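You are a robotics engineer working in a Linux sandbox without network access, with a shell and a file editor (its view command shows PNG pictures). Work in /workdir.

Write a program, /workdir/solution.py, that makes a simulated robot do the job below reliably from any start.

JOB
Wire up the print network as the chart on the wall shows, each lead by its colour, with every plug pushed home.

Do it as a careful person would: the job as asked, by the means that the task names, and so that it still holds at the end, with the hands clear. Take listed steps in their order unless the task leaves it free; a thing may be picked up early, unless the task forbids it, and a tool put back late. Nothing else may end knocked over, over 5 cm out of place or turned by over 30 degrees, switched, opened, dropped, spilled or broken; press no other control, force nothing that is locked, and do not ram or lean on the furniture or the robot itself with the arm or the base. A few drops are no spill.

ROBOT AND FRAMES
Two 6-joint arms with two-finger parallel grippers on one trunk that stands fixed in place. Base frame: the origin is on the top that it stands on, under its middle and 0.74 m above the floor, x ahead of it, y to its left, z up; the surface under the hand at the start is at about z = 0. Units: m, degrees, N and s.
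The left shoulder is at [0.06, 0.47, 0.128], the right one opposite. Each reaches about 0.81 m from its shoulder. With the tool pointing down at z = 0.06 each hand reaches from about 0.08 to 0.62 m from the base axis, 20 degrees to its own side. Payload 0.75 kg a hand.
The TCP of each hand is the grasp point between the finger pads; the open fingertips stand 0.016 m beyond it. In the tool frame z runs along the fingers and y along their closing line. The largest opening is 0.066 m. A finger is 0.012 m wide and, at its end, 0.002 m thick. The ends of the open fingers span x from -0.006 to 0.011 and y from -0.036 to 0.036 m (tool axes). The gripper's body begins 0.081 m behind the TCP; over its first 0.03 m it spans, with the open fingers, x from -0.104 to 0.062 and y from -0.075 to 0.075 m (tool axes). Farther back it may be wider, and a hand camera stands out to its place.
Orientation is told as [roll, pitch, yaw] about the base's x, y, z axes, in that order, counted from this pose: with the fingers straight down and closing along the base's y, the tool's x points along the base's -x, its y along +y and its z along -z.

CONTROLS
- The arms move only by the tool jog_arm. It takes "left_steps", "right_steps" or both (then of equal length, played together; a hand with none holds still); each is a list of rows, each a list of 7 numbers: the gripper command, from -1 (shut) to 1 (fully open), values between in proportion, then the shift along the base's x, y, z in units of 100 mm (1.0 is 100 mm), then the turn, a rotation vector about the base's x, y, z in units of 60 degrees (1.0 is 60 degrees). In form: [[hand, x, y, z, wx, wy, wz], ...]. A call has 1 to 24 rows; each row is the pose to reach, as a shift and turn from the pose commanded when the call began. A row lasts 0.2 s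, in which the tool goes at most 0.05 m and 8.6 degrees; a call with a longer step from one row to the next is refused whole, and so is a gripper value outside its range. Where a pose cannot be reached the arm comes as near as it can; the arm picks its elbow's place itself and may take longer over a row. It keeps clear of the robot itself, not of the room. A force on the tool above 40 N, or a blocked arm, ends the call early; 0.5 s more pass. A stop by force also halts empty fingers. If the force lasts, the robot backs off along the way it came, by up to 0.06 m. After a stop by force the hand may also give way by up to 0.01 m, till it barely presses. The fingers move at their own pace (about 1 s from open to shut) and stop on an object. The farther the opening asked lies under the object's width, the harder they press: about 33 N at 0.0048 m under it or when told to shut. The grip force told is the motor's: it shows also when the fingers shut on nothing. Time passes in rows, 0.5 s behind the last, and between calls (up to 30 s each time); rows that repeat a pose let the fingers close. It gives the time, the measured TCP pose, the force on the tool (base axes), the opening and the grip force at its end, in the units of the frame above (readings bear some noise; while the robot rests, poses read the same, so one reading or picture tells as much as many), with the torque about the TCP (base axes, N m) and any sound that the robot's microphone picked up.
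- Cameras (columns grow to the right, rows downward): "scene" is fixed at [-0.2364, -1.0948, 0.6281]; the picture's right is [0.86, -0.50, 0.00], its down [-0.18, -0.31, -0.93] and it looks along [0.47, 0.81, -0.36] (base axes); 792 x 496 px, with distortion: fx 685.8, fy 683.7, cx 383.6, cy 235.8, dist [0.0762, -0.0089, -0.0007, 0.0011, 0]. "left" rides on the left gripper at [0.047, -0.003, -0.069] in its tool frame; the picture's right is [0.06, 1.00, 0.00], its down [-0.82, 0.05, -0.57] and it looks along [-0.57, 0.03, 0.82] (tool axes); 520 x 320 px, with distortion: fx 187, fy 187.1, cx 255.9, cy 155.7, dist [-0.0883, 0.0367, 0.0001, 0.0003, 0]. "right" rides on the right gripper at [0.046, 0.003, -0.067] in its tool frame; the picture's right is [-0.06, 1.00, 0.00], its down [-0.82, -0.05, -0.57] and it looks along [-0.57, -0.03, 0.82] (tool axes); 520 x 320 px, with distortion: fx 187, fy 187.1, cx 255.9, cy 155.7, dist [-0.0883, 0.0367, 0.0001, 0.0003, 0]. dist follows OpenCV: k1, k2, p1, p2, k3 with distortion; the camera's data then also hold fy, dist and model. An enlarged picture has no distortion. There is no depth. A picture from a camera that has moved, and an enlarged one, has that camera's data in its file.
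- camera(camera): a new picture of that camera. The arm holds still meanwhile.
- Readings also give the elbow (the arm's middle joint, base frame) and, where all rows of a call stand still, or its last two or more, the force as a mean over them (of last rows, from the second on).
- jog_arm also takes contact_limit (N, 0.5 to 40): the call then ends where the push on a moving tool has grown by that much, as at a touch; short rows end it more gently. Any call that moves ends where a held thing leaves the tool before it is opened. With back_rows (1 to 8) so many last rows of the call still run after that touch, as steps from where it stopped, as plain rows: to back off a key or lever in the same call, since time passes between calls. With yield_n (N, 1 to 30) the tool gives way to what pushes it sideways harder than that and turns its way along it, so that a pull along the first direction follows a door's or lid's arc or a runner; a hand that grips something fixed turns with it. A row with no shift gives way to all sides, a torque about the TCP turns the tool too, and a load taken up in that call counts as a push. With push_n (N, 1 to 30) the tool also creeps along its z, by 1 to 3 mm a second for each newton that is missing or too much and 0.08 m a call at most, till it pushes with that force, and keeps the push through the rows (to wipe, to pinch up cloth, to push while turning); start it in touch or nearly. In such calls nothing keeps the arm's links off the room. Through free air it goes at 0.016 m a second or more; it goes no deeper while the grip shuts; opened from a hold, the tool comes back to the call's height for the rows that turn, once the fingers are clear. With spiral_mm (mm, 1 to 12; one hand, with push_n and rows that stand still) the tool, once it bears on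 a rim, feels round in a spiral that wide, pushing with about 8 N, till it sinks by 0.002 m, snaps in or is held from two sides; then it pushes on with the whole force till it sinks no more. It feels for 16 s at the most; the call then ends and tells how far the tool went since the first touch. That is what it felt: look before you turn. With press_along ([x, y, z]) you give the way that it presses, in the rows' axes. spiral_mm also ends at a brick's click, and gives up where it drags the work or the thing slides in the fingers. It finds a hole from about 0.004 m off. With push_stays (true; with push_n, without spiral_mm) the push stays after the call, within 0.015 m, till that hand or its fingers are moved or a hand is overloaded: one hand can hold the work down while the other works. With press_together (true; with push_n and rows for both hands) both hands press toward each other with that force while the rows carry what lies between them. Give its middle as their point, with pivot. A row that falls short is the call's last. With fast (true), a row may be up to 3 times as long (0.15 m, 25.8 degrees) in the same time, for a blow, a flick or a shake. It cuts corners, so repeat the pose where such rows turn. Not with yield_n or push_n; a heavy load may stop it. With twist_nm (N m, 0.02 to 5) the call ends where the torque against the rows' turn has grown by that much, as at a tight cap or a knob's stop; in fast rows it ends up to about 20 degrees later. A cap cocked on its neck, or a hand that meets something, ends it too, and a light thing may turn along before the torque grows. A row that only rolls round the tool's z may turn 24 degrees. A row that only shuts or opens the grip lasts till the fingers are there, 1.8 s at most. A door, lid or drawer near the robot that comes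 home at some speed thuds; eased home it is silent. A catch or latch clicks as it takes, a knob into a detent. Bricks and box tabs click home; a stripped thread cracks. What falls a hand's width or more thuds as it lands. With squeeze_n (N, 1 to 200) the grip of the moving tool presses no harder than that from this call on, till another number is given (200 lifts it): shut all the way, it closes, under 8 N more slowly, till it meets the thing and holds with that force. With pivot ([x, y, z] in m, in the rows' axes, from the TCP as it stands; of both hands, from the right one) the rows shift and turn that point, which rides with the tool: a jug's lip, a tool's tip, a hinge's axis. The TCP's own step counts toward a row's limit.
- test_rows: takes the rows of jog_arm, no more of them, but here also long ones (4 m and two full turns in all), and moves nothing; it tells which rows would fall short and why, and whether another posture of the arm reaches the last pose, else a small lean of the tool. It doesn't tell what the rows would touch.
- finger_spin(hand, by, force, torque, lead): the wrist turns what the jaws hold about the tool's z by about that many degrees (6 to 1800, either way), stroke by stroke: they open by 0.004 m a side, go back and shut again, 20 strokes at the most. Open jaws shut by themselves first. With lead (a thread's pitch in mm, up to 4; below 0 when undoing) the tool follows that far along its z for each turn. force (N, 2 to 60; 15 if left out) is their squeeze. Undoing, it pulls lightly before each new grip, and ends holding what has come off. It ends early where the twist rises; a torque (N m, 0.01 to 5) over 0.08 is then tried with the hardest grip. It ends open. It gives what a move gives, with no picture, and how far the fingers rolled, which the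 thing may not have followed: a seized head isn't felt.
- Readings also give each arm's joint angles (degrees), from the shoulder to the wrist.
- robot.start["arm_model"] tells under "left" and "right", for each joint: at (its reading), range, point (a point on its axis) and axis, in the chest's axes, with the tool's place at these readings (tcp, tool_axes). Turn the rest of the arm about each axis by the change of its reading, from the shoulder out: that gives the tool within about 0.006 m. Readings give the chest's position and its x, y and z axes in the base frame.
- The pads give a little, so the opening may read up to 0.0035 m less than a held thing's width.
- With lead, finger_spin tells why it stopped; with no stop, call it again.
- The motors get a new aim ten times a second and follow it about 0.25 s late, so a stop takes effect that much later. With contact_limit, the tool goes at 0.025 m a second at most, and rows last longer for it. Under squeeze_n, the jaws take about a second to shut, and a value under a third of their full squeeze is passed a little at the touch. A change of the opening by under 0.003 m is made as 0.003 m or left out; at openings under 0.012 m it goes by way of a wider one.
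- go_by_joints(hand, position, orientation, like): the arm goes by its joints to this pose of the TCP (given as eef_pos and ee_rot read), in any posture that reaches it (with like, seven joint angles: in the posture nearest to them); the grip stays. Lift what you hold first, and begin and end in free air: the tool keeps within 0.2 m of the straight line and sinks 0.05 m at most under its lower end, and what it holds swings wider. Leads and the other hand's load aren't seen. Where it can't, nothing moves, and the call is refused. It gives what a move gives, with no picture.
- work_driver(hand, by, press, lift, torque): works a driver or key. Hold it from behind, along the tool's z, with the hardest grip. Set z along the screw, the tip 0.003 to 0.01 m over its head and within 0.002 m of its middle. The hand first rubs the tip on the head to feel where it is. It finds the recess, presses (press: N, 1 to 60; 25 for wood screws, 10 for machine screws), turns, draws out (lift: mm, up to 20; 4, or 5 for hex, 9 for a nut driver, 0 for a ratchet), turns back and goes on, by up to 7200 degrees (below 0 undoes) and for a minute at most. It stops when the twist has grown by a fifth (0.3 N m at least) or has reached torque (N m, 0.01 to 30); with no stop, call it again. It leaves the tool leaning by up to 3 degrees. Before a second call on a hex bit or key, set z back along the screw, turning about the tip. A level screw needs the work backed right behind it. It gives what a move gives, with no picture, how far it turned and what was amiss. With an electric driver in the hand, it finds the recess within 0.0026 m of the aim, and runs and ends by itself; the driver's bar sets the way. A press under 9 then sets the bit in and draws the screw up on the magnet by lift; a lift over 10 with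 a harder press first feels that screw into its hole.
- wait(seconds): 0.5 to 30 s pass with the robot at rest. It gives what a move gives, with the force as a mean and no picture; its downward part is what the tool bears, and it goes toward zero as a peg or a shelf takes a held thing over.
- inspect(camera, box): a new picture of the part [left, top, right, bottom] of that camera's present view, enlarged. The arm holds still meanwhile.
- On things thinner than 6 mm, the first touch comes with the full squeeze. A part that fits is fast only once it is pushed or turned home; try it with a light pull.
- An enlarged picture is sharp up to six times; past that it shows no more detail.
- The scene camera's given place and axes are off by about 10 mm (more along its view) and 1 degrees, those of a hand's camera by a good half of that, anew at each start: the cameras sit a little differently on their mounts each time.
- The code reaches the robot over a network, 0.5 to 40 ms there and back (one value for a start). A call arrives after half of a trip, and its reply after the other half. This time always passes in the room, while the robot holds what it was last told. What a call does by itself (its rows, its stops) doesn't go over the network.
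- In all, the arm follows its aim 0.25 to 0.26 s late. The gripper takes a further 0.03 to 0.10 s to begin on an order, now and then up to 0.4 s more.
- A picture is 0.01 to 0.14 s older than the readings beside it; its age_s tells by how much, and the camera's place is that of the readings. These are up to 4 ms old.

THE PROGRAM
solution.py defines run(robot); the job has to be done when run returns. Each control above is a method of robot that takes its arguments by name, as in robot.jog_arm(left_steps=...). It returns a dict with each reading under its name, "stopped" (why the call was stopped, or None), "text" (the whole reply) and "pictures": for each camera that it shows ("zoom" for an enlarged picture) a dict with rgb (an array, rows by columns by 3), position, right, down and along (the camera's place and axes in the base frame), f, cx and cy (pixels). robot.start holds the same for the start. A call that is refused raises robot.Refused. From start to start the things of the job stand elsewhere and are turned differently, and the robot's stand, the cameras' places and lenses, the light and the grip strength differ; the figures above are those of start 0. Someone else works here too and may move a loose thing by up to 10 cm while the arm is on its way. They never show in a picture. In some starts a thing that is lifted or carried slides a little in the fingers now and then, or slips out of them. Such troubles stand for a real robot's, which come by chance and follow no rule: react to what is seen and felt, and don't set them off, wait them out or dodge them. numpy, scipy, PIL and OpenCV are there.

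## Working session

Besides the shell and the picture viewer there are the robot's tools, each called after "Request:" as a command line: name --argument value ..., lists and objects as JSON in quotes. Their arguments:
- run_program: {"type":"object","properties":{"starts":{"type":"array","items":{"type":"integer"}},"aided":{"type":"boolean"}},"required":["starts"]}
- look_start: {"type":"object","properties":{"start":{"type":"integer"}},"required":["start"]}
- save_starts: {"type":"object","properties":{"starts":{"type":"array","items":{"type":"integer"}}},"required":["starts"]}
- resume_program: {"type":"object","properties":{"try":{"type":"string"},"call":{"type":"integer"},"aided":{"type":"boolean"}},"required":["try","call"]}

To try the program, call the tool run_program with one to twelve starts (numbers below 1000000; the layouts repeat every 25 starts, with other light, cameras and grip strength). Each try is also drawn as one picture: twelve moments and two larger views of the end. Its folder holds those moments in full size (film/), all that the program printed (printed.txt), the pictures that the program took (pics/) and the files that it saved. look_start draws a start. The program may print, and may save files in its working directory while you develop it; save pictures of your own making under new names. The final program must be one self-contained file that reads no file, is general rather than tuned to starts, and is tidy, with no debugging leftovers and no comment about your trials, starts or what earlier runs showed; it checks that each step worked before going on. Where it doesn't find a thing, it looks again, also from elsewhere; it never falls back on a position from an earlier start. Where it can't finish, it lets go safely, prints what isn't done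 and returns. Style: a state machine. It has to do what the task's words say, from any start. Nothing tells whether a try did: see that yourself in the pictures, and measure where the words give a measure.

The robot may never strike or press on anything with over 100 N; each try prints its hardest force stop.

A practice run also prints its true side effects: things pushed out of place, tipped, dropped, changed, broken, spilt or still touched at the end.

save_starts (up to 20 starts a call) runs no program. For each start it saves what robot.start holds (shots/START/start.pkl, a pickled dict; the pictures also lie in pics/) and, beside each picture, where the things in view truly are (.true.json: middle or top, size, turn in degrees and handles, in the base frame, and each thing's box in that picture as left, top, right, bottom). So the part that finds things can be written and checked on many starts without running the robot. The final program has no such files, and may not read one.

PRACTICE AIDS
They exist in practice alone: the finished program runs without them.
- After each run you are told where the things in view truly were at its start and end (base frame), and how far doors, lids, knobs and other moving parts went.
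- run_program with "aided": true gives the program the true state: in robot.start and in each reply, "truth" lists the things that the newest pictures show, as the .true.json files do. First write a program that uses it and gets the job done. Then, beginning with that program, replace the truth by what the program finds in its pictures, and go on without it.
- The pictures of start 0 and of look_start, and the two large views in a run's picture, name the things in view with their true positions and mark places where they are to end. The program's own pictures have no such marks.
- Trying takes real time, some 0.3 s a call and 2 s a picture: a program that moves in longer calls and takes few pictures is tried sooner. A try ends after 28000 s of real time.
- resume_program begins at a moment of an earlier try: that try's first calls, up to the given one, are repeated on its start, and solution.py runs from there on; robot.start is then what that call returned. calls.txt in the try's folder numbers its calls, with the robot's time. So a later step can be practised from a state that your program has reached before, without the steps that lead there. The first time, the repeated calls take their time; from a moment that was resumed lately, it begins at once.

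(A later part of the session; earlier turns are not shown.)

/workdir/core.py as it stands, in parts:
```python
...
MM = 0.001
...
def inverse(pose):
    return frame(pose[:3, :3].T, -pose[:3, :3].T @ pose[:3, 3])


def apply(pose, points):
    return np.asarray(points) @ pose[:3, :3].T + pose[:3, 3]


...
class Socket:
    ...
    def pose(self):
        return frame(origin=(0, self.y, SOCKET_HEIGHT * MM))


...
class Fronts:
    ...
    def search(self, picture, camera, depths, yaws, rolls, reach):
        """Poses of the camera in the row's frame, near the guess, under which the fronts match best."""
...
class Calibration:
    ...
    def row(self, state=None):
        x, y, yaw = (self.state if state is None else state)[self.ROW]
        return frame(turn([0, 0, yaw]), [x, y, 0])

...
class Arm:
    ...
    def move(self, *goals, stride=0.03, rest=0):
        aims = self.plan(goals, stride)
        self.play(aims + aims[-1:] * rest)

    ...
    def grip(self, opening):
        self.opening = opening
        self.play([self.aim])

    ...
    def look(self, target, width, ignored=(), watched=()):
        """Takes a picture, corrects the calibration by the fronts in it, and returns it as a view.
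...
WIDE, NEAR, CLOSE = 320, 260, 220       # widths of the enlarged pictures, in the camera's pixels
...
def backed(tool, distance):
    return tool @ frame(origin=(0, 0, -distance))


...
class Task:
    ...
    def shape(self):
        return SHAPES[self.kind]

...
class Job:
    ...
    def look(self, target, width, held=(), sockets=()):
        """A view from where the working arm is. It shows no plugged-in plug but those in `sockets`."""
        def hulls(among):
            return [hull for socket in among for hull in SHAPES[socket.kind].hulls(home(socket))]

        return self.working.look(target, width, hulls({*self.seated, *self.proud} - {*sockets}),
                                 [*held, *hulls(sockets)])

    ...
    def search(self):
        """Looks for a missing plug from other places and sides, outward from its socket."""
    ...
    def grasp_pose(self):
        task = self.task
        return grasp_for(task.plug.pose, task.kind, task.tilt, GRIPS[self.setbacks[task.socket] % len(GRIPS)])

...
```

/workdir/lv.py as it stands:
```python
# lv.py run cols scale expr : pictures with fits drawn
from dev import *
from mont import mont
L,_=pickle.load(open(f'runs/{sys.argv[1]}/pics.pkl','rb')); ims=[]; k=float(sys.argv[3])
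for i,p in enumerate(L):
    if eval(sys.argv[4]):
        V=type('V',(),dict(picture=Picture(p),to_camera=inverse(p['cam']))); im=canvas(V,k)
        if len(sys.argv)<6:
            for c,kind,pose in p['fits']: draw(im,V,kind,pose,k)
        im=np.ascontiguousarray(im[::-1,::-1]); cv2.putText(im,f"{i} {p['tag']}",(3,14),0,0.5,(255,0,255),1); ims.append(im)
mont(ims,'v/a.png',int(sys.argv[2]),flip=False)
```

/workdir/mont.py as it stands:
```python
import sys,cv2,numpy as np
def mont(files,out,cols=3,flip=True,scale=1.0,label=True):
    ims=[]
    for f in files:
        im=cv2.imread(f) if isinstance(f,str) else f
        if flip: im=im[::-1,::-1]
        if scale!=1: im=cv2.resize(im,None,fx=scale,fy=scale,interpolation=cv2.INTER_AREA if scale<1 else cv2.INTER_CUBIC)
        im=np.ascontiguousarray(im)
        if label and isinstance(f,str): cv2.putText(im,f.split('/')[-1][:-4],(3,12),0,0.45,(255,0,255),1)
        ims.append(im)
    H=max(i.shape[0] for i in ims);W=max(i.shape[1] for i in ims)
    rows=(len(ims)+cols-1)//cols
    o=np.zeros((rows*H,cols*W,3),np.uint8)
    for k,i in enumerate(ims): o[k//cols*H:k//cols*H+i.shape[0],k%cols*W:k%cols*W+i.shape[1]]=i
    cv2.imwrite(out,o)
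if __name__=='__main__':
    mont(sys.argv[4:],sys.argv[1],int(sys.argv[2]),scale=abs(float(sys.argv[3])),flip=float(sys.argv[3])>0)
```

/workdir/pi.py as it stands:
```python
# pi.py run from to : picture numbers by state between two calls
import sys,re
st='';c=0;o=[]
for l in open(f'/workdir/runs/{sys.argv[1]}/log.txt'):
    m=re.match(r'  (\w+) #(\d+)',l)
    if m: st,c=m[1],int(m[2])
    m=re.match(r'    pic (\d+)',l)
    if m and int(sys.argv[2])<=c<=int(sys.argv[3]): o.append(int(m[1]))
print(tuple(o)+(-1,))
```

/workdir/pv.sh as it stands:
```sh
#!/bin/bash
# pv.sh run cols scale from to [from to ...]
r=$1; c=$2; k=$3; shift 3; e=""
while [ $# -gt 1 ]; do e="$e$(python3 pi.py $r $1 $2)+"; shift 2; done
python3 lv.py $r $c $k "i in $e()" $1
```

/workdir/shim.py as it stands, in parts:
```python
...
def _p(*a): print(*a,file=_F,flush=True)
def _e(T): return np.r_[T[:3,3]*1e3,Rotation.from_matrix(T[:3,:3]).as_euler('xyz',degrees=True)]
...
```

Request:
run_program --starts '[0,1,2,3]'

```text
start 0: the program ran to its end; ended at 782 s after 500 calls; force stops 0; side effects: none; picture: runs/030_start0/film.png
truly, at the start (base frame, m): black usb lead middle [0.216, 0.343, 0.003]; black usb plug middle [0.313, 0.411, 0.006], turned -69.0 degrees; black usb plug middle [0.333, 0.36, 0.006], turned -69.0 degrees; blue network lead middle [0.147, 0.187, 0.003]; blue network plug middle [0.263, 0.214, 0.007], turned -90.0 degrees; blue network plug middle [0.263, 0.16, 0.007], turned -90.0 degrees; yellow network lead middle [0.258, 0.095, 0.003]; yellow network plug middle [0.367, 0.146, 0.007], turned -78.0 degrees; yellow network plug middle [0.378, 0.093, 0.007], turned -78.0 degrees; green network lead middle [0.255, -0.026, 0.004];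 green network plug middle [0.363, 0.011, 0.007], turned -87.0 degrees; green network plug middle [0.374, -0.015, 0.007], turned -72.0 degrees; grey usb lead middle [0.262, -0.089, 0.003]; grey usb plug middle [0.379, -0.101, 0.006], turned -106.0 degrees; grey usb plug middle [0.362, -0.152, 0.006], turned -109.0 degrees; red power lead middle [0.203, -0.208, 0.003]
truly, at the end (base frame, m): black usb lead middle [0.282, 0.331, 0.013]; black usb plug middle [0.39, 0.363, 0.006], turned -91.0 degrees; black usb plug middle [0.399, 0.311, 0.046], turned -89.0 degrees; blue network lead middle [0.298, 0.15, 0.025]; blue network plug middle [0.401, 0.251, 0.046], turned -90.0 degrees; blue network plug middle [0.401, 0.047, 0.045], turned -90.0 degrees; yellow network lead middle [0.287, 0.138, 0.022]; yellow network plug middle [0.401, 0.176, 0.046], turned -90.0 degrees; yellow network plug middle [0.401, 0.101, 0.045], turned -90.0 degrees; green network lead middle [0.287, -0.045, 0.022]; green network plug middle [0.401, -0.007, 0.045], turned -90.0 degrees; green network plug middle [0.401, -0.08, 0.045], turned -90.0 degrees; grey usb lead middle [0.329, -0.167, 0.033]; grey usb plug middle [0.399, -0.126, 0.046], turned -90.0 degrees; grey usb plug middle [0.397, -0.241, 0.047], turned -97.0 degrees; red power lead middle [0.296, -0.271, 0.023]
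examine (DISK USB): the plug has slid too far in the fingers
examine (DISK USB): the plug has slid too far in the fingers
examine (DISK USB): the plug has slid too far in the fingers
examine (DISK USB): the plug has slid too far in the fingers
examine (DISK USB): the plug has slid too far in the fingers
examine (DISK USB): the plug has slid too far in the fingers
examine (DISK USB): the plug has slid too far in the fingers
enter (DISK USB): no straight way
Not done: no black plug is home in DISK USB.

start 1: the program ran to its end; ended at 685 s after 434 calls; force stops 0; side effects: none; picture: runs/030_start1/film.png
truly, at the start (base frame, m): black usb lead middle [0.325, 0.383, 0.003]; black usb plug middle [0.438, 0.419, 0.006], turned -80.0 degrees; black usb plug middle [0.441, 0.366, 0.006], turned -86.0 degrees; blue network lead middle [0.281, 0.275, 0.005]; blue network plug middle [0.398, 0.315, 0.007], turned -77.0 degrees; blue network plug middle [0.395, 0.266, 0.008], turned -80.0 degrees; yellow network lead middle [0.356, 0.277, 0.003]; yellow network plug middle [0.474, 0.257, 0.007], turned -114.0 degrees; yellow network plug middle [0.453, 0.207, 0.007], turned -113.0 degrees; green network lead middle [0.332, 0.127, 0.003]; green network plug middle [0.445, 0.087, 0.007], turned -123.0 degrees; green network plug middle [0.416, 0.041, 0.007], turned -123.0 degrees; grey usb lead middle [0.257, -0.055, 0.003]; grey usb plug middle [0.374, -0.042, 0.006], turned -97.0 degrees; grey usb plug middle [0.368, -0.095, 0.006], turned -97.0 degrees; red power lead middle [0.294, -0.166, 0.003]
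truly, at the end (base frame, m): black usb lead middle [0.387, 0.393, 0.025]; black usb plug middle [0.499, 0.433, 0.047], turned -89.0 degrees; black usb plug middle [0.499, 0.361, 0.046], turned -89.0 degrees; blue network lead middle [0.398, 0.198, 0.028]; blue network plug middle [0.502, 0.301, 0.046], turned -90.0 degrees; blue network plug middle [0.501, 0.097, 0.046], turned -90.0 degrees; yellow network lead middle [0.387, 0.188, 0.022]; yellow network plug middle [0.501, 0.226, 0.046], turned -90.0 degrees; yellow network plug middle [0.501, 0.151, 0.046], turned -90.0 degrees; green network lead middle [0.387, 0.006, 0.023]; green network plug middle [0.501, 0.043, 0.046], turned -90.0 degrees; green network plug middle [0.501, -0.03, 0.045], turned -89.0 degrees; grey usb lead middle [0.389, -0.136, 0.026]; grey usb plug middle [0.499, -0.076, 0.047], turned -90.0 degrees; grey usb plug middle [0.499, -0.194, 0.046], turned -89.0 degrees; red power lead middle [0.397, -0.221, 0.023]
examine (PRINT SERVER DC IN): the plug has slid too far in the fingers
approach (COMPUTER LAN): the plug is not where it was

start 2: the program ran to its end; ended at 809 s after 510 calls; force stops 0; side effects: none; picture: runs/030_start2/film.png
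truly, at the start (base frame, m): black usb lead middle [0.273, 0.247, 0.003]; black usb plug middle [0.353, 0.333, 0.006], turned -55.0 degrees; black usb plug middle [0.384, 0.29, 0.006], turned -59.0 degrees; blue network lead middle [0.319, 0.197, 0.004]; blue network plug middle [0.435, 0.231, 0.007], turned -84.0 degrees; blue network plug middle [0.436, 0.184, 0.007], turned -85.0 degrees; yellow network lead middle [0.338, 0.119, 0.003]; yellow network plug middle [0.459, 0.116, 0.007], turned -97.0 degrees; yellow network plug middle [0.445, 0.069, 0.007], turned -105.0 degrees; green network lead middle [0.36, -0.03, 0.003]; green network plug middle [0.47, 0.019, 0.007], turned -79.0 degrees; green network plug middle [0.48, -0.035, 0.007], turned -79.0 degrees; grey usb lead middle [0.367, -0.17, 0.003]; grey usb plug middle [0.471, -0.114, 0.006], turned -75.0 degrees; grey usb plug middle [0.485, -0.167, 0.006], turned -75.0 degrees; red power lead middle [0.355, -0.319, 0.005]
truly, at the end (base frame, m): black usb lead middle [0.387, 0.348, 0.025]; black usb plug middle [0.499, 0.384, 0.046], turned -90.0 degrees; black usb plug middle [0.499, 0.311, 0.046], turned -90.0 degrees; blue network lead middle [0.422, 0.15, 0.038]; blue network plug middle [0.501, 0.251, 0.046], turned -90.0 degrees; blue network plug middle [0.501, 0.048, 0.047], turned -92.0 degrees; yellow network lead middle [0.387, 0.138, 0.021]; yellow network plug middle [0.501, 0.176, 0.046], turned -90.0 degrees; yellow network plug middle [0.501, 0.101, 0.045], turned -89.0 degrees; green network lead middle [0.387, -0.044, 0.022]; green network plug middle [0.501, -0.007, 0.045], turned -91.0 degrees; green network plug middle [0.501, -0.08, 0.046], turned -90.0 degrees; grey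 usb lead middle [0.397, -0.212, 0.024]; grey usb plug middle [0.499, -0.127, 0.046], turned -88.0 degrees; grey usb plug middle [0.499, -0.244, 0.047], turned -90.0 degrees; red power lead middle [0.396, -0.268, 0.027]
examine (POWER DC A): the plug does not show between the fingers
approach (POWER DC A): the plug is not where it was
examine (LABEL PRINTER USB): the plug has slid too far in the fingers
examine (LABEL PRINTER USB): the plug has slid too far in the fingers

start 3: the program ran to its end; ended at 639 s after 425 calls; force stops 1, the hardest at 50 N; side effects: none; picture: runs/030_start3/film.png
truly, at the start (base frame, m): black usb lead middle [0.319, 0.43, 0.003]; black usb plug middle [0.437, 0.438, 0.006], turned -100.0 degrees; black usb plug middle [0.428, 0.385, 0.006], turned -100.0 degrees; blue network lead middle [0.284, 0.231, 0.003]; blue network plug middle [0.381, 0.302, 0.007], turned -67.0 degrees; blue network plug middle [0.402, 0.252, 0.007], turned -67.0 degrees; yellow network lead middle [0.364, 0.172, 0.003]; yellow network plug middle [0.484, 0.186, 0.007], turned -97.0 degrees; yellow network plug middle [0.477, 0.132, 0.007], turned -97.0 degrees; green network lead middle [0.313, 0.068, 0.003]; green network plug middle [0.432, 0.087, 0.007], turned -94.0 degrees; green network plug middle [0.428, 0.034, 0.007], turned -94.0 degrees; grey usb lead middle [0.292, -0.097, 0.004]; grey usb plug middle [0.384, -0.02, 0.006], turned -57.0 degrees; grey usb plug middle [0.401, -0.064, 0.006], turned -58.0 degrees; red power lead middle [0.291, -0.16, 0.003]
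truly, at the end (base frame, m): black usb lead middle [0.387, 0.398, 0.026]; black usb plug middle [0.499, 0.434, 0.047], turned -90.0 degrees; black usb plug middle [0.499, 0.361, 0.047], turned -90.0 degrees; blue network lead middle [0.399, 0.199, 0.024]; blue network plug middle [0.501, 0.301, 0.046], turned -90.0 degrees; blue network plug middle [0.501, 0.097, 0.047], turned -90.0 degrees; yellow network lead middle [0.408, 0.146, 0.031]; yellow network plug middle [0.5, 0.226, 0.046], turned -89.0 degrees; yellow network plug middle [0.501, 0.151, 0.046], turned -90.0 degrees; green network lead middle [0.387, 0.006, 0.023]; green network plug middle [0.501, 0.043, 0.045], turned -90.0 degrees; green network plug middle [0.501, -0.03, 0.046], turned -90.0 degrees; grey usb lead middle [0.389, -0.136, 0.026]; grey usb plug middle [0.499, -0.076, 0.047], turned -90.0 degrees; grey usb plug middle [0.499, -0.194, 0.047], turned -90.0 degrees; red power lead middle [0.397, -0.218, 0.025]
grasp (DISK USB): the fingers don't hold the plug
grasp (DISK USB): the fingers don't hold the plug
grasp (DISK USB): the fingers don't hold the plug
```

```bash
cd /workdir && python3 sm.py 030 | cut -c1-600
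```

```text
### 030_start0 ['END 781.6 500 seated 13 checked 13']
#105 black DISK USB left 15 (-101,364,6;30) 0.96 h(4.8,-12.9,-12.1|0.88) !!examine DISK USB Setback the plug has slid too far in the fingers -> put_down PUT_DOWN#114
#120 black DISK USB left 15 (-95,342,6;18) 0.96 h(2.3,-12.,-9.4|0.91) !!examine DISK USB Setback the plug has slid too far in the fingers -> put_down PUT_DOWN#129
#135 black DISK USB left 15 (-94,342,6;18) 0.93 h(-1.8,-10.8,-10.8|0.78) !!examine DISK USB Setback the plug has slid too far in the fingers -> put_down PUT_DOWN#144
#194 black DISK USB left 15 (-95,343,5;18) 0.96 h(6.6,-12.4,-10.1|0.88) !!examine DISK USB Setback the plug has slid too far in the fingers -> put_down PUT_DOWN#204
#210 black DISK USB left 15 (-95,340,5;17) 0.96 h(3.1,-11.5,-10.3|0.93) !!examine DISK USB Setback the plug has slid too far in the fingers -> put_down PUT_DOWN#219
#273 grey LABEL PRINTER USB right 30 (-54,-199,5;-20) 0.60 h(5.1,-15.2,-3.6|1.00) at(-1.4,0.5,2.6) E:none(6.,0.3,3.4) push12->(19.5,-0.1,7.9) WITHDRAW#304
#433 black DISK USB left 15 (-95,340,5;17) 0.95 h(5.1,-11.,-9.9|0.83) !!examine DISK USB Setback the plug has slid too far in the fingers -> put_down PUT_DOWN#444
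#450 black DISK USB left 20 (-91,345,6;27) 0.95 h(-0.8,-12.7,-10.|0.89) !!examine DISK USB Setback the plug has slid too far in the fingers -> put_down PUT_DOWN#459
#465 black DISK USB left 20 (-95,370,6;32) 0.91 h(8.3,-13.7,-7.7|0.96) at(-2.3,0.3,2.) E:none(5.6,-0.5,2.7) !!enter DISK USB Unreachable no straight way -> withdraw WITHDRAW#481
  check -0.2/-.01 -1.0/.69 -1.4/.72 0.7/.00 -1.3/.40 -1.3/.81 -1.1/.97 -1.4/.98 -0.9/.81 -1.3/1.00 -0.8/.98 -1.7/.40 -1.2/.95 0.5/.99 -1.6/.89 -0.8/1.00 -1.8/1.00
### 030_start1 ['END 684.8 434 seated 14 checked 14']
#169 red PRINT SERVER DC IN right 30 (-104,-257,7;44) 0.98 h(2.9,-12.4,-0.6|0.97) at(-2.,-0.1,1.9) E:sank(3.6,0.7,-2.9) push8->(6.6,0.4,-7.4) WITHDRAW#196 h(-0.1,-11.8,-19.7|0.83) !!examine PRINT SERVER DC IN Setback the plug has slid too far in the fingers -> put_down PUT_DOWN#200
#349 yellow MODEM OUT left 40 (-32,164,7;9) 0.95 h(5.1,-13.4,0.9|1.00) at(-3.3,-0.4,1.) E:none(-1.,-3.2,1.) WITHDRAW#366 h(5.4,-13.6,0.9|1.00) at(-2.7,-0.3,1.1) E:none(8.1,-0.6,1.1) push1->(12.2,-0.5,0.9)
#382 blue COMPUTER LAN left 30 (-147,174,8;56) 0.98 !!approach COMPUTER LAN Setback the plug is not where it was -> release
  SEARCH #389
  check -1.4/.67 -0.9/.71 -1.8/.93 -1.1/.98 -1.8/.97 -1.4/.80 -1.6/1.00 -1.2/.97 -2.5/.68 -1.8/1.00 -1.7/.98 -1.6/.93 -1.6/1.00 -2.0/1.00
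### 030_start2 ['END 809.3 510 seated 14 checked 14']
#122 grey PRINT SERVER USB right 30 (-45,-160,5;15) 0.60 h(2.2,-15.2,-6.6|0.96) at(-1.9,0.2,1.9) E:none(1.3,4.,-0.6) WITHDRAW#140 h(2.1,-15.2,-6.|0.98) at(-1.5,-0.6,1.3) E:snap(9.4,0.4,0.8) push0->(9.4,0.4,0.8)
#255 yellow GATEWAY WAN left 30 (-74,21,7;-14) 0.69 h(7.6,-15.1,10.3|0.66) at(-0.6,-0.1,2.4) E:none(0.2,-7.2,-0.8) WITHDRAW#275 h(5.9,-11.9,0.2|0.68) at(-2.1,-0.1,1.4) E:none(2.2,-1.2,0.7) WITHDRAW#288 h(6.3,-12.,-0.3|0.68) at(-2.5,-0.7,3.2) E:sank(5.8,-0.6,0.5) push8->(11.6,-0.5,0.9)
#357 red POWER DC A right 30 (-39,-292,8;-0) 0.42 << heard: pop>> h(2.3,-16.8,26.8|0.36) !!examine POWER DC A Setback the plug does not show between the fingers -> put_down PUT_DOWN#366
#407 red POWER DC A right 30 (-102,-411,7;-44) 0.98 !!approach POWER DC A Setback the plug is not where it was -> release
#414 grey LABEL PRINTER USB right 30 (-27,-378,6;-8) 0.60 h(-5.2,-14.1,-1.|0.96) !!examine LABEL PRINTER USB Setback the plug has slid too far in the fingers -> put_down PUT_DOWN#423
#448 grey LABEL PRINTER USB right 25 (-113,-307,6;18) 0.60 RU24 h(20.8,-3.8,-8.3|0.54) !!examine LABEL PRINTER USB Setback the plug has slid too far in the fingers -> put_down PUT_DOWN#459
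#465 grey LABEL PRINTER USB right 25 (-98,-290,5;41) 0.63 h(-1.6,-8.7,10.5|0.92) at(-2.8,0.4,1.8) E:none(1.1,0.9,-2.) WITHDRAW#482 h(-1.5,-10.2,-6.5|0.91) at(-2.9,-0.6,1.6) E:snap(9.1,0.7,1.8) push0->(9.1,0.7,1.8)
  check -1.6/.61 -1.5/.60 -1.5/.90 -0.9/.97 -1.3/.88 -1.2/.66 -1.1/1.00 -2.4/1.00 -1.3/.69 -1.9/1.00 14.6/.00 -2.2/1.00 -1.5/.00 -1.8/.98 -1.7/.61 -1.5/.59 -1.5/.89 -0.8/.96 -1.3/.87 -1.2/.64 -0.9/1.00 -2.2/1.00 -1.2/.67 -1.8/1.00 -1.9/.96 -3.7/.91 -2.0/.99 -1.8/.98
### 030_start3 ['END 639.4 425 seated 14 checked 14']
#58 black DISK USB left 25 (-79,341,5;-10) 0.96 !!grasp DISK USB Setback the fingers don't hold the plug -> release
#68 black DISK USB left 25 (-74,340,7;-14) 0.64 !!grasp DISK USB Setback the fingers don't hold the plug -> release
#80 black DISK USB left 25 (-80,341,7;-9) 0.89 !!grasp DISK USB Setback the fingers don't hold the plug -> release
#389 yellow MODEM OUT left 30 (-22,126,45;2) 0.30 << stopped in row 3 (left hand): the force on the tool passed its limit at 50 N (the reading>> push12->(17.1,-0.6,2.8) WITHDRAW#408
  check -1.2/.65 -1.2/.66 -1.4/.88 3.8/.30 -1.8/.99 -1.0/.77 2.7/.28 -1.4/1.00 -0.9/.63 -1.2/.63 -2.4/.63 -1.4/.89 -0.5/.99 -1.8/.99 -1.0/.78 -0.9/1.00 -0.9/.96 -2.4/.69 -2.0/1.00 -1.4/.99 -1.8/.88 -1.6/.99 -1.6/.99
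```

```bash
cd /workdir && cat > lg.sh <<'E'
#!/bin/bash
# lg.sh run from to : the log between two calls
awk -v a=$2 -v b=$3 '/^  [a-z_]+ #/{n=substr($2,2)+0} n>=a&&n<=b' runs/$1/log.txt | grep -v '^  loose' | sed -E 's/ +/ /g; s/stopped in row [0-9]+ \((left|right) hand\)://; s/pic ([0-9]+) marks ([0-9]+).*/pic \1 m\2/' | cut -c1-${4:-170}
E
chmod +x lg.sh; ./lg.sh 030_start0 273 306; ./pv.sh 030_start0 3 0.8 105 128 273 306
```

```text
 choose #273 t=403.6
== grey LABEL PRINTER USB right 30 [ -53.7 -198.9 4.9 -0. 1.7 -19.7] 0.60
 approach #273 t=403.6
 pic 55 m413
 grasp #277 t=410.9
 #278 err [-9.5 2.9 14.4] F [-0.6 0. 3. ] gap 25.9 
 #279 err [-1.1 0.5 0.4] F [-0.6 0.6 3.5] gap 25.9 
 #280 err [-1. 0.4 -0.1] F [-1.4 -0.9 4.1] gap 14.7 
 lift #280 t=414.5
 examine #281 t=416.4
 pic 56 m0
 held [ 5.1 -0.1 -15.2 -0.2 -3.6 -0.1] 1.00 was 0.97 [ 5.1 -15.4 -1.4] gap 14.7 33.6
 align #283 t=418.6
 #284 tip [-40.8 0.9 23.4 0.1 0.3 0.2] F [0.1 0. 3.7] gap 14.7 
 #285 tip [-14.6 2.9 7.2 -0.1 0.3 0.3] F [-4.3 -3.3 0.5] gap 14.7 
 pic 57 m314
 held [ 4.6 0.1 -15.1 0.6 -1.4 0.1] 0.90 was 0.79 [ 5.1 -15.2 -3.6] gap 14.7 33.5
 #287 tip [-8.1 0.8 6.2 -0.1 -0.3 0.2] F [-5. -3.5 1.7] gap 14.7 
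 #288 tip [-4.4 -0.7 3.5 -0.1 -0.1 -0.3] F [-4.7 -3.9 0. ] gap 14.7 
 #289 tip [-1.4 0.5 2.6 0.5 -0.2 0.1] F [-2.9 -2.1 1.3] gap 14.7 
 enter #289 t=424.4
 #290 tip [6. 0.3 3.4 0.9 2.5 2.2] F [ -8.4 2.2 -13.1] gap 15.0 the right went: [0.0036, -0.0016, 0.0037]
 #291 tip [ 6.1 -0.1 3.4 0.8 2.5 2.1] F [ 0.5 0.6 -0.3] gap 14.7  the force on the tool changed by as much as was asked; the commanded pose now lies on the row's line, as
 push #291 t=442.5
 #292 tip [5.9 0.1 3.4 0.2 0.2 0. ] F [-13.8 -1.1 4.1] gap 14.7 
 #293 tip [5.9 0.3 3.5 0. 0. 0. ] F [-22.2 -4.8 0.5] gap 14.7 
 #294 tip [ 6.2 0.5 3.7 -0.3 1.5 0.8] F [-20.8 -4.5 -7.3] gap 14.7 
 #295 tip [ 7. 0.5 4. -0. -1.8 -0. ] F [-24.8 -1.1 7.9] gap 14.7 
 #296 tip [ 7.5 0.7 4.2 0. -0.5 1.5] F [-23.4 -3.5 0.3] gap 14.7 
 #297 tip [ 7.8 0.4 4.4 -0.3 -0.3 0. ] F [-22.4 -4.8 -2.7] gap 14.7 
 #298 tip [ 8.3 0.5 4.2 -0.1 2.4 0.6] F [-29.9 -6.5 -3.7] gap 15.0 
 #299 tip [10.8 0.7 5.5 0.2 -3.2 -0.3] F [-29.2 -1.4 9.3] gap 15.0 
 #300 tip [11.5 1.3 4.8 0.1 -0.6 2.4] F [-27. -2.9 -4.6] gap 15.0 
 #301 tip [12.8 -0.2 5.2 -0.2 -0.3 -1.3] F [-29.3 -8.2 -1.2] gap 15.0 
 #302 tip [15.8 0.8 5.9 -0.4 0.3 0.7] F [-26.7 -1.5 -2.9] gap 15.0 
 #303 tip [19.3 0.2 8. -0. -1.7 0. ] F [-31.9 -0.6 10. ] gap 14.7 
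 #304 tip [19.5 -0.1 7.9 -0.1 -1.6 0.2] F [-0.1 -0.3 -5. ] gap 14.7 
 withdraw #304 t=457.1
 #305 tip [19.3 -0.3 6.9 0. -0.1 0.2] F [11.2 -0.5 -8.3] gap 14.7 
 #306 tip [19.2 -0.1 6.7 0.1 0.1 0.2] F [ 1.5 1. -1.6] gap 14.7 
 release #306 t=459.0
 pic 58 m1273
```

View /workdir/v/a.png

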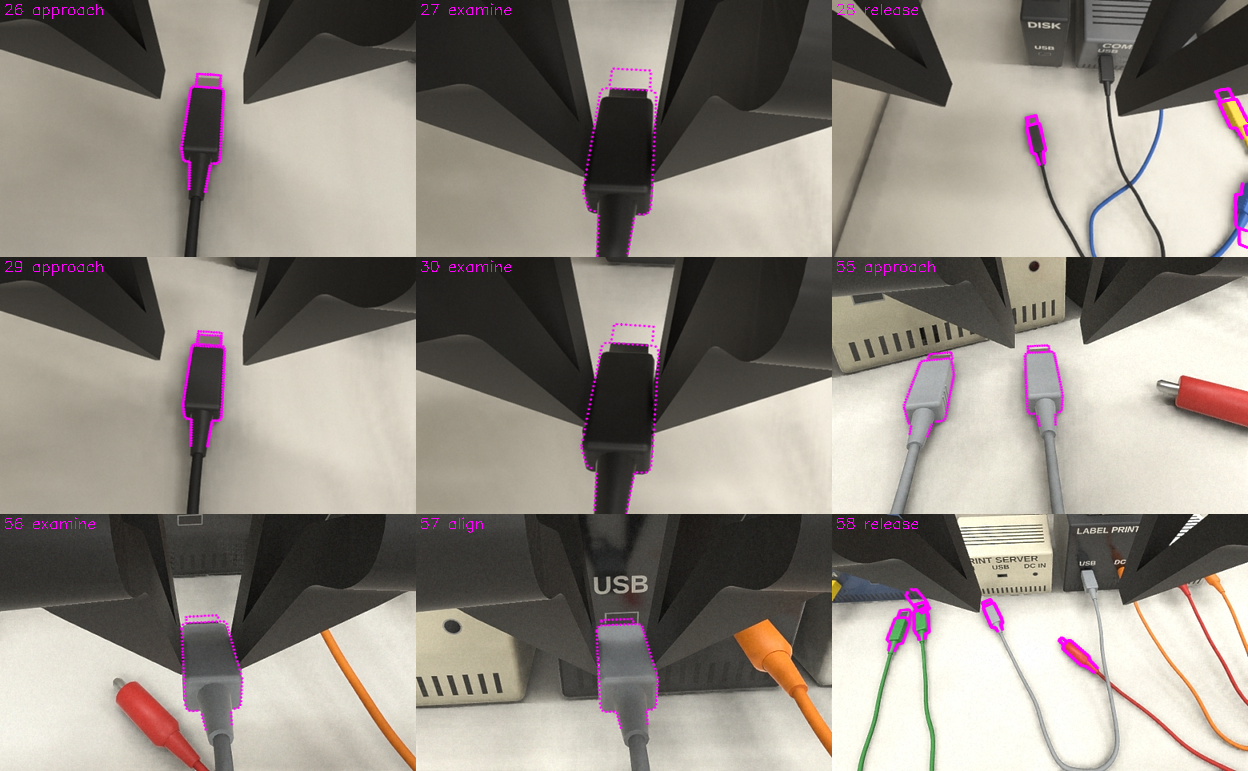

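```bash
cd /workdir && cat > gs.py <<'E'
# grasp statistics
import sys,re,glob,numpy as np,collections
np.set_printoptions(precision=1,suppress=True)
R=collections.defaultdict(list)
for d in sorted(glob.glob(f'/workdir/runs/{sys.argv[1]}*')):
    for blk in open(d+'/log.txt').read().split('\n== ')[1:]:
        col=blk.split()[0]; arm='left' if ' left ' in blk[:60] else 'right'
        e=re.findall(r'err \[([^\]]*)\] F \[([^\]]*)\]',blk); h=re.search(r'held \[([^\]]*)\] (\S+) was \S+ \[([^\]]*)\]',blk)
        if e and h and float(h[2])>.75:
            f=lambda s:np.array(s.split(),float); H=f(h[1])[[0,2,4]]
            R[arm,dict(red='dc',orange='dc',black='usb',grey='usb').get(col,'lan')].append(np.r_[len(e),f(e[-1][0]),f(e[-2][1])[2],H,H-f(h[3])])
print('n, err xyz, Fz, held x z pitch, held-expected')
for k,v in sorted(R.items()): v=np.array(v); print(k,len(v),'med',np.median(v,0),'\n      sd',v.std(0))
E
python3 gs.py 030; ./lg.sh 030_start3 58 90 | grep -v "^ [a-z]* #" | head -40;  ./pv.sh 030_start3 4 0.6 58 100 389 392
```

```text
n, err xyz, Fz, held x z pitch, held-expected
('left', 'lan') 17 med [  3.    0.3  -0.2   0.    2.1   3.3 -12.1   0.9   0.2  -0.3   0.5] 
      sd [0.4 0.8 1.  0.8 2.1 1.  1.2 1.9 0.9 0.7 1.8]
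('left', 'usb') 15 med [  3.    0.1  -0.3   0.1   3.2   3.2 -12.9  -8.5  -0.3   1.6  -6.8] 
      sd [0.  1.  0.9 0.7 1.  2.8 1.5 7.8 0.8 1.4 7.5]
('right', 'dc') 16 med [  3.    0.3   0.   -0.6   2.8   3.2 -12.2  -0.2  -0.6   0.    0.3] 
      sd [0.4 1.1 0.9 0.7 2.3 2.  0.9 1.5 0.9 0.8 0.5]
('right', 'lan') 5 med [  3.   -0.5   0.4  -1.    1.5   4.  -11.5   0.2  -0.4   0.2   1. ] 
      sd [0.4 0.2 1.2 0.8 0.3 0.4 0.7 0.2 0.5 0.5 0.4]
('right', 'usb') 10 med [  3.    0.1   0.4  -0.3   2.3   2.6 -14.6  -1.4  -0.4   0.2  -1. ] 
      sd [0.  0.9 0.8 0.5 1.1 3.  2.  4.5 1.5 1.3 3.9]
== black DISK USB left 25 [-78.9 340.8 5.3 0.1 0. -9.6] 0.96
 pic 18 m0
 #62 err [-8.3 -0.2 17.6] F [0.3 0.4 4. ] gap 25.8 
 #63 err [1.9 0.5 1. ] F [-4.6 0.6 2.7] gap 25.8 
 #64 err [2.2 0.2 0.4] F [-6.3 -0.8 1.1] gap 0.0 
 !! SETBACK grasp DISK USB Setback the fingers don't hold the plug -> release
 pic 19 m739
== black DISK USB left 25 [-73.5 339.9 6.6 1.3 -1.5 -13.6] 0.64
 pic 20 m0
 pic 21 m0
 #74 err [-7.8 1.6 16.8] F [ 7.3 0.8 -1.8] gap 26.1 
 #75 err [-1.7 0.6 0.1] F [-5.5 0.7 2.8] gap 26.1 
 #76 err [-0.3 -0.5 0.3] F [-4.7 -0.2 2. ] gap 0.0 
 !! SETBACK grasp DISK USB Setback the fingers don't hold the plug -> release
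 pic 22 m743
== black DISK USB left 25 [-79.9 341.1 7. 0.9 -0.9 -9.4] 0.89
 pic 23 m0
 #84 err [-7.6 1.7 15.5] F [0.5 0. 3.9] gap 26.1 
 #85 err [-0.8 -0.1 -0.1] F [-6.4 1.2 2.2] gap 26.1 
 #86 err [ 0.1 -1.4 0.2] F [-5.8 0. 0.6] gap 0.0 
 !! SETBACK grasp DISK USB Setback the fingers don't hold the plug -> release
 pic 24 m747
== orange LABEL PRINTER DC IN right 30 [ -49.2 -353.8 7. -0. -0.3 0.7] 0.97
 pic 25 m214
```

View /workdir/v/a.png

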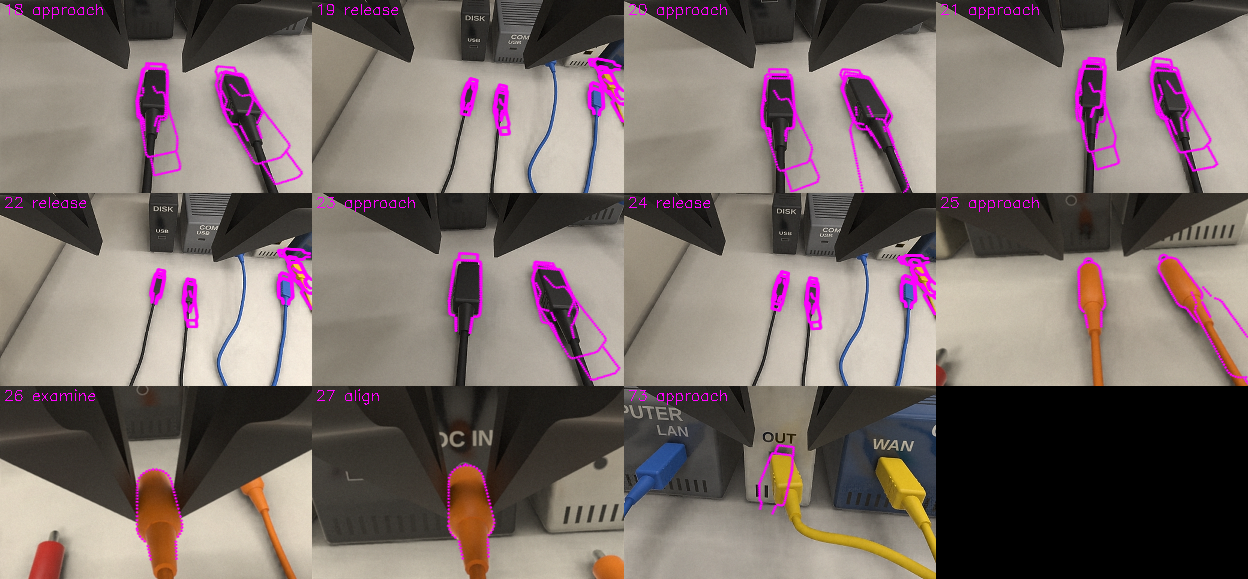

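```bash
cd /workdir && grep -n "pic \|fingers " runs/030_start3/log.txt | sed -E 's/ +/ /g' | sed -n '1,6p;20,26p;70,90p' | cut -c1-100; python3 sm.py 030_start3 v | grep left | cut -c1-200;  python3 lv.py 030_start3 2 1.2 'i in (23,73)'
```

```text
4: fingers 1.00
5: pic 0 marks 1998 1998 [-40. -39.5 -2.6 0.6 -1.6 -0.3] chi 2
6: pic 1 marks 1445 1445 [-1. -1.8 -0.6 -0.1 -0.3 0. ] chi 0
7: pic 2 marks 1312 1312 [ 0.8 -1.6 1.2 -0.2 -0. -0.2] chi 2
8: pic 3 marks 1726 1726 [-0.2 0.1 -0.1 0. -0. 0. ] chi 0
12: fingers 0.98
55: pic 17 marks 1147 1147 [-0.1 0.5 -0.1 0.1 0.1 -0.1] chi 1
60: pic 18 marks 0 0 [0. 0. 0. 0. 0. 0.] chi 0
65: !! SETBACK grasp DISK USB Setback the fingers don't hold the plug -> release
67: pic 19 marks 739 739 [ 0.3 -0.4 -0.6 -0.2 0.1 -0. ] chi 1
72: pic 20 marks 0 0 [0. 0. 0. 0. 0. 0.] chi 0
73: pic 21 marks 0 0 [0. 0. 0. 0. 0. 0.] chi 0
78: !! SETBACK grasp DISK USB Setback the fingers don't hold the plug -> release
411: pic 64 marks 533 533 [ 0.2 -0. -0. 0.1 -0. 0.1] chi 0
418: pic 65 marks 234 234 [ 0.1 -0.1 0.5 0. -0.1 -0. ] chi 1
423: pic 66 marks 635 635 [ 0.2 -0.1 -0. 0. -0. 0.1] chi 0
438: pic 67 marks 0 0 [ 0. 0. 0. -0. -0. -0.] chi 0
446: pic 68 marks 228 228 [ 0.3 0. -0. 0.1 -0.1 -0. ] chi 0
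451: pic 69 marks 563 563 [ 0.1 -0.2 -0.3 0.1 -0.1 0.1] chi 1
470: pic 70 marks 668 668 [-0.4 -0.1 0.8 -0. -0. 0. ] chi 1
477: pic 71 marks 613 613 [-0.3 -0.4 0.4 0. -0.1 0.1] chi 1
481: pic 72 marks 772 772 [-0.3 -0. 0.1 0. 0.1 0.1] chi 0
489: pic 73 marks 782 782 [-0.2 -0.1 -0.1 0. -0.1 0.1] chi 1
516: pic 74 marks 644 644 [-0.4 -0.1 0.6 -0. -0.1 0. ] chi 1
523: pic 75 marks 659 659 [-0.4 -0.1 0.1 -0. -0.1 0.1] chi 1
530: pic 76 marks 1288 1288 [ 0.4 0.2 -0.4 0.1 0. 0. ] chi 1
537: pic 77 marks 657 657 [ 0.4 0.4 1.2 -0.1 0.1 0. ] chi 3
544: pic 78 marks 452 452 [-0.1 0.2 0.6 -0. 0.1 0.1] chi 1
#36 blue COMPUTER LAN left 30 (-137,204,9;22) 0.99 h(2.5,-12.2,1.1|1.00) at(-1.3,-0.4,2.2) E:snap(11.1,-0.4,0.9) push0->(11.2,-0.3,1.)
#58 black DISK USB left 25 (-79,341,5;-10) 0.96 !!grasp DISK USB Setback the fingers don't hold the plug -> release
#68 black DISK USB left 25 (-74,340,7;-14) 0.64 !!grasp DISK USB Setback the fingers don't hold the plug -> release
#80 black DISK USB left 25 (-80,341,7;-9) 0.89 !!grasp DISK USB Setback the fingers don't hold the plug -> release
#178 black COMPUTER USB left 25 (-88,288,6;-9) 0.80 h(5.4,-14.5,-2.8|1.00) at(-2.3,-0.5,1.5) E:snap(10.,-0.4,0.8) push0->(10.1,-0.4,0.9)
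#267 green GATEWAY LAN 2 left 30 (-84,-13,7;24) 0.97 h(3.,-11.6,0.8|0.94) at(-1.1,-1.,2.7) E:sank(6.3,-0.1,1.) push4->(11.3,0.3,1.1)
#292 black DISK USB left 25 (-72,339,7;8) 0.71 h(8.3,-15.4,10.4|0.91) at(-1.8,-0.3,1.6) E:sank(9.,0.,-0.1) push1->(10.2,0.1,-0.)
#312 yellow MODEM OUT left 40 (-34,88,7;-8) 0.95 RU12 h(3.8,-10.3,0.9|0.98) at(-2.8,-0.2,1.2) E:sank(6.1,-0.3,0.5) push3->(10.2,-0.,0.6)
#337 yellow GATEWAY WAN left 30 (-42,35,8;-6) 0.97 h(3.1,-12.6,1.1|0.94) at(-1.1,-1.,2.6) E:snap(11.3,-0.4,0.5) push0->(11.3,-0.2,0.5)
#357 blue GATEWAY LAN 1 left 30 (-68,125,8;-23) 0.66 RU36 h(3.5,-9.8,-3.5|0.69) at(-2.1,-0.2,1.7) E:sank(5.6,-0.7,2.2) push3->(10.8,-0.4,2.4)
#389 yellow MODEM OUT left 30 (-22,126,45;2) 0.30 << stopped in row 3 (left hand): the force on the tool passed its limit at 50 N (the reading>> push12->(17.1,-0.6,2.8) WITHDRAW#408
```

View /workdir/v/a.png

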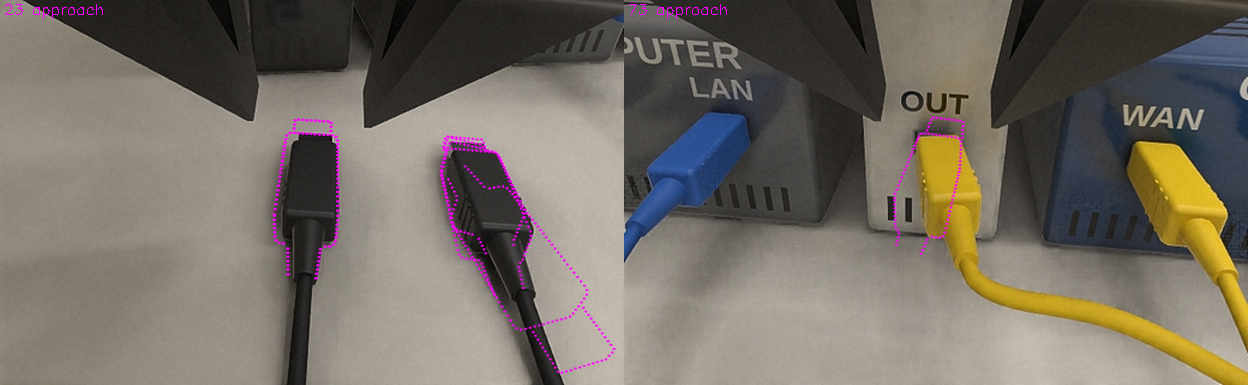

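```bash
cd /workdir && ./lg.sh 030_start3 80 86 | head -8; cat > x1.py <<'E'
t=job.task; a=t.arm; goal=job.grasp_pose()
_p('plug',_e(t.plug.pose),'goal',_e(goal))
a.move(backed(goal,18*MM),stride=0.015,rest=1)
for g in (None,goal,'close'):
    if isinstance(g,str): a.grip(0)
    elif g is not None: a.move(goal,stride=0.012,rest=1)
    v=job.look(t.plug.pose[:3,3],NEAR); _LOG[-1]['fits'].append(('black','usb',t.plug.pose)); _p(a.gap,_e(a.tool))
    for o in a.reply.get('truth',[]):
        if 'black usb plug' in o['name']: _p(o['name'],apply(inverse(a.calibration.row()),o.get('centre') or o.get('middle'))*1e3)
_p(a.calibration.state*1e3)
E
echo '{"resume":["030_start3",83],"exec":"x1.py"}' > cfg.json
```

```text
 choose #80 t=120.9
== black DISK USB left 25 [-79.9 341.1 7. 0.9 -0.9 -9.4] 0.89
 approach #80 t=120.9
 pic 23 m0
 grasp #83 t=124.6
 #84 err [-7.6 1.7 15.5] F [0.5 0. 3.9] gap 26.1 
 #85 err [-0.8 -0.1 -0.1] F [-6.4 1.2 2.2] gap 26.1 
 #86 err [ 0.1 -1.4 0.2] F [-5.8 0. 0.6] gap 0.0 
```

Request:
resume_program --try "030_start3" --call 83 --aided true

```text
start 3: the program ran to its end; ended at 128 s after 6 calls; force stops 0; side effects: none; picture: runs/031_start3/film.png
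truly, at the start (base frame, m): black usb lead middle [0.319, 0.43, 0.003]; black usb plug middle [0.437, 0.438, 0.006], turned -100.0 degrees; black usb plug middle [0.428, 0.385, 0.006], turned -100.0 degrees; blue network lead middle [0.284, 0.231, 0.003]; blue network plug middle [0.381, 0.302, 0.007], turned -67.0 degrees; blue network plug middle [0.402, 0.252, 0.007], turned -67.0 degrees; yellow network lead middle [0.364, 0.172, 0.003]; yellow network plug middle [0.484, 0.186, 0.007], turned -97.0 degrees; yellow network plug middle [0.477, 0.132, 0.007], turned -97.0 degrees; green network lead middle [0.313, 0.068, 0.003]; green network plug middle [0.432, 0.087, 0.007], turned -94.0 degrees; green network plug middle [0.428, 0.034, 0.007], turned -94.0 degrees; grey usb lead middle [0.292, -0.097, 0.004]; grey usb plug middle [0.384, -0.02, 0.006], turned -57.0 degrees; grey usb plug middle [0.401, -0.064, 0.006], turned -58.0 degrees; red power lead middle [0.291, -0.16, 0.003]
truly, at the end (base frame, m): black usb lead middle [0.319, 0.43, 0.003]; black usb plug middle [0.437, 0.438, 0.006], turned -100.0 degrees; black usb plug middle [0.428, 0.385, 0.006], turned -100.0 degrees; blue network lead middle [0.37, 0.304, 0.013]; blue network plug middle [0.501, 0.301, 0.046], turned -90.0 degrees; blue network plug middle [0.447, 0.224, 0.007], turned -113.0 degrees; yellow network lead middle [0.364, 0.172, 0.003]; yellow network plug middle [0.484, 0.186, 0.007], turned -97.0 degrees; yellow network plug middle [0.477, 0.132, 0.007], turned -97.0 degrees; green network lead middle [0.313, 0.068, 0.003]; green network plug middle [0.432, 0.087, 0.007], turned -94.0 degrees; green network plug middle [0.428, 0.034, 0.007], turned -94.0 degrees; grey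 usb lead middle [0.292, -0.097, 0.004]; grey usb plug middle [0.384, -0.02, 0.006], turned -57.0 degrees; grey usb plug middle [0.401, -0.064, 0.006], turned -58.0 degrees; red power lead middle [0.291, -0.16, 0.003]
```

```bash
cd /workdir && cat runs/031_start3/log.txt | cut -c1-250; python3 lv.py 031_start3 3 0.8 True
```

```text
plug [-87.9 342.9  15.2   0.3  -2.2  -9.3] goal [-87.  342.8  29.1 180.   25.  170.7]
    pic 0 marks 0 0 [0. 0. 0. 0. 0. 0.] chi 0
0.0261 [ -94.2  344.7   44.6 -179.8   25.1  170.7]
black usb plug [-84.  336.7   6. ]
black usb plug [-93.5 283.8   6. ]
    pic 1 marks 0 0 [0. 0. 0. 0. 0. 0.] chi 0
0.0261 [-87.8 341.8  28.9 180.   24.9 170.8]
black usb plug [-84.  336.7   6. ]
black usb plug [-93.5 283.8   6. ]
    pic 2 marks 0 0 [0. 0. 0. 0. 0. 0.] chi 0
0.0 [-87.4 342.3  29.1 179.7  24.9 170.8]
black usb plug [-84.  336.7   6. ]
black usb plug [-93.5 283.8   6. ]
[524.5 102.2  10.6   1.4   5.5  -0.2 -30.1  -4.2  15.4  -0.   -0.5   0.2  -0.4  -0.2  -0.    0.3   0.2   0.4  -0.1  -6.   -0.8   0.    0.   -0.   -0.    0.   -0.3]
END 128.1 89 seated 1 checked 0
```

View /workdir/v/a.png

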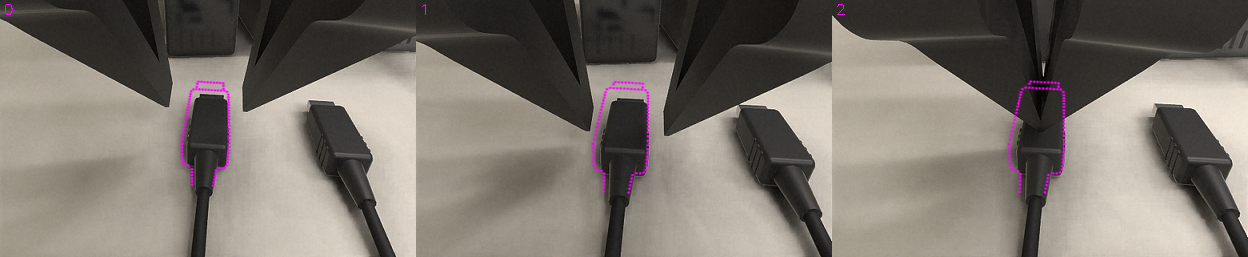

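```bash
cd /workdir && ./pv.sh 030_start3 4 0.6 357 386 nofits; cp v/a.png v/b.png; ./pv.sh 030_start2 4 0.6 255 270 330 370 nofits; python3 -c "
import cv2,numpy as np
a,b=cv2.imread('v/b.png'),cv2.imread('v/a.png'); w=max(a.shape[1],b.shape[1]); f=lambda i:np.pad(i,((0,0),(0,w-i.shape[1]),(0,0))); cv2.imwrite('v/a.png',np.vstack([f(a),f(b)]))"; python3 sm.py 030_start2 v | cut -c1-70
```

```text
### 030_start2 ['END 809.3 510 seated 14 checked 14']
#36 orange POWER DC B right 30 (-78,-455,8;-19) 0.95 h(4.1,-11.5,0.7|0
#58 black DISK USB left 30 (-163,288,6;35) 0.83 h(2.7,-14.1,0.3|1.00) 
#80 black COMPUTER USB left 25 (-113,234,6;-45) 0.95 h(3.2,-14.2,-0.2|
#101 blue COMPUTER LAN left 30 (-84,185,8;6) 0.97 h(3.3,-10.5,0.|0.91)
#122 grey PRINT SERVER USB right 30 (-45,-160,5;15) 0.60 h(2.2,-15.2,-
#157 green PRINT SERVER LAN right 30 (-38,-81,7;11) 0.95 h(4.,-12.7,0.
#182 green GATEWAY LAN 2 right 30 (-49,-29,7;11) 0.97 h(3.9,-13.,0.2|1
#206 blue GATEWAY LAN 1 left 30 (-66,126,7;-17) 0.98 h(1.9,-10.7,-0.4|
#231 yellow MODEM OUT left 30 (-60,68,8;-7) 0.93 h(3.9,-12.2,1.3|0.91)
#255 yellow GATEWAY WAN left 30 (-74,21,7;-14) 0.69 h(7.6,-15.1,10.3|0
#311 grey LABEL PRINTER USB right 30 (-30,-214,4;9) 0.63 h(2.4,-15.7,-
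#335 red PRINT SERVER DC IN right 30 (-89,-287,7;49) 0.97 h(1.3,-11.2,
#357 red POWER DC A right 30 (-39,-292,8;-0) 0.42 << heard: pop>> h(2.
#386 orange LABEL PRINTER DC IN right 30 (-26,-407,9;-20) 0.90 h(4.1,-
#407 red POWER DC A right 30 (-102,-411,7;-44) 0.98 !!approach POWER D
#414 grey LABEL PRINTER USB right 30 (-27,-378,6;-8) 0.60 h(-5.2,-14.1
#429 red POWER DC A right 30 (-135,-347,7;-52) 0.97 h(-2.9,-11.3,5.5|0
#448 grey LABEL PRINTER USB right 25 (-113,-307,6;18) 0.60 RU24 h(20.8
#465 grey LABEL PRINTER USB right 25 (-98,-290,5;41) 0.63 h(-1.6,-8.7,
  check -1.6/.61 -1.5/.60 -1.5/.90 -0.9/.97 -1.3/.88 -1.2/.66 -1.1/1.0
```

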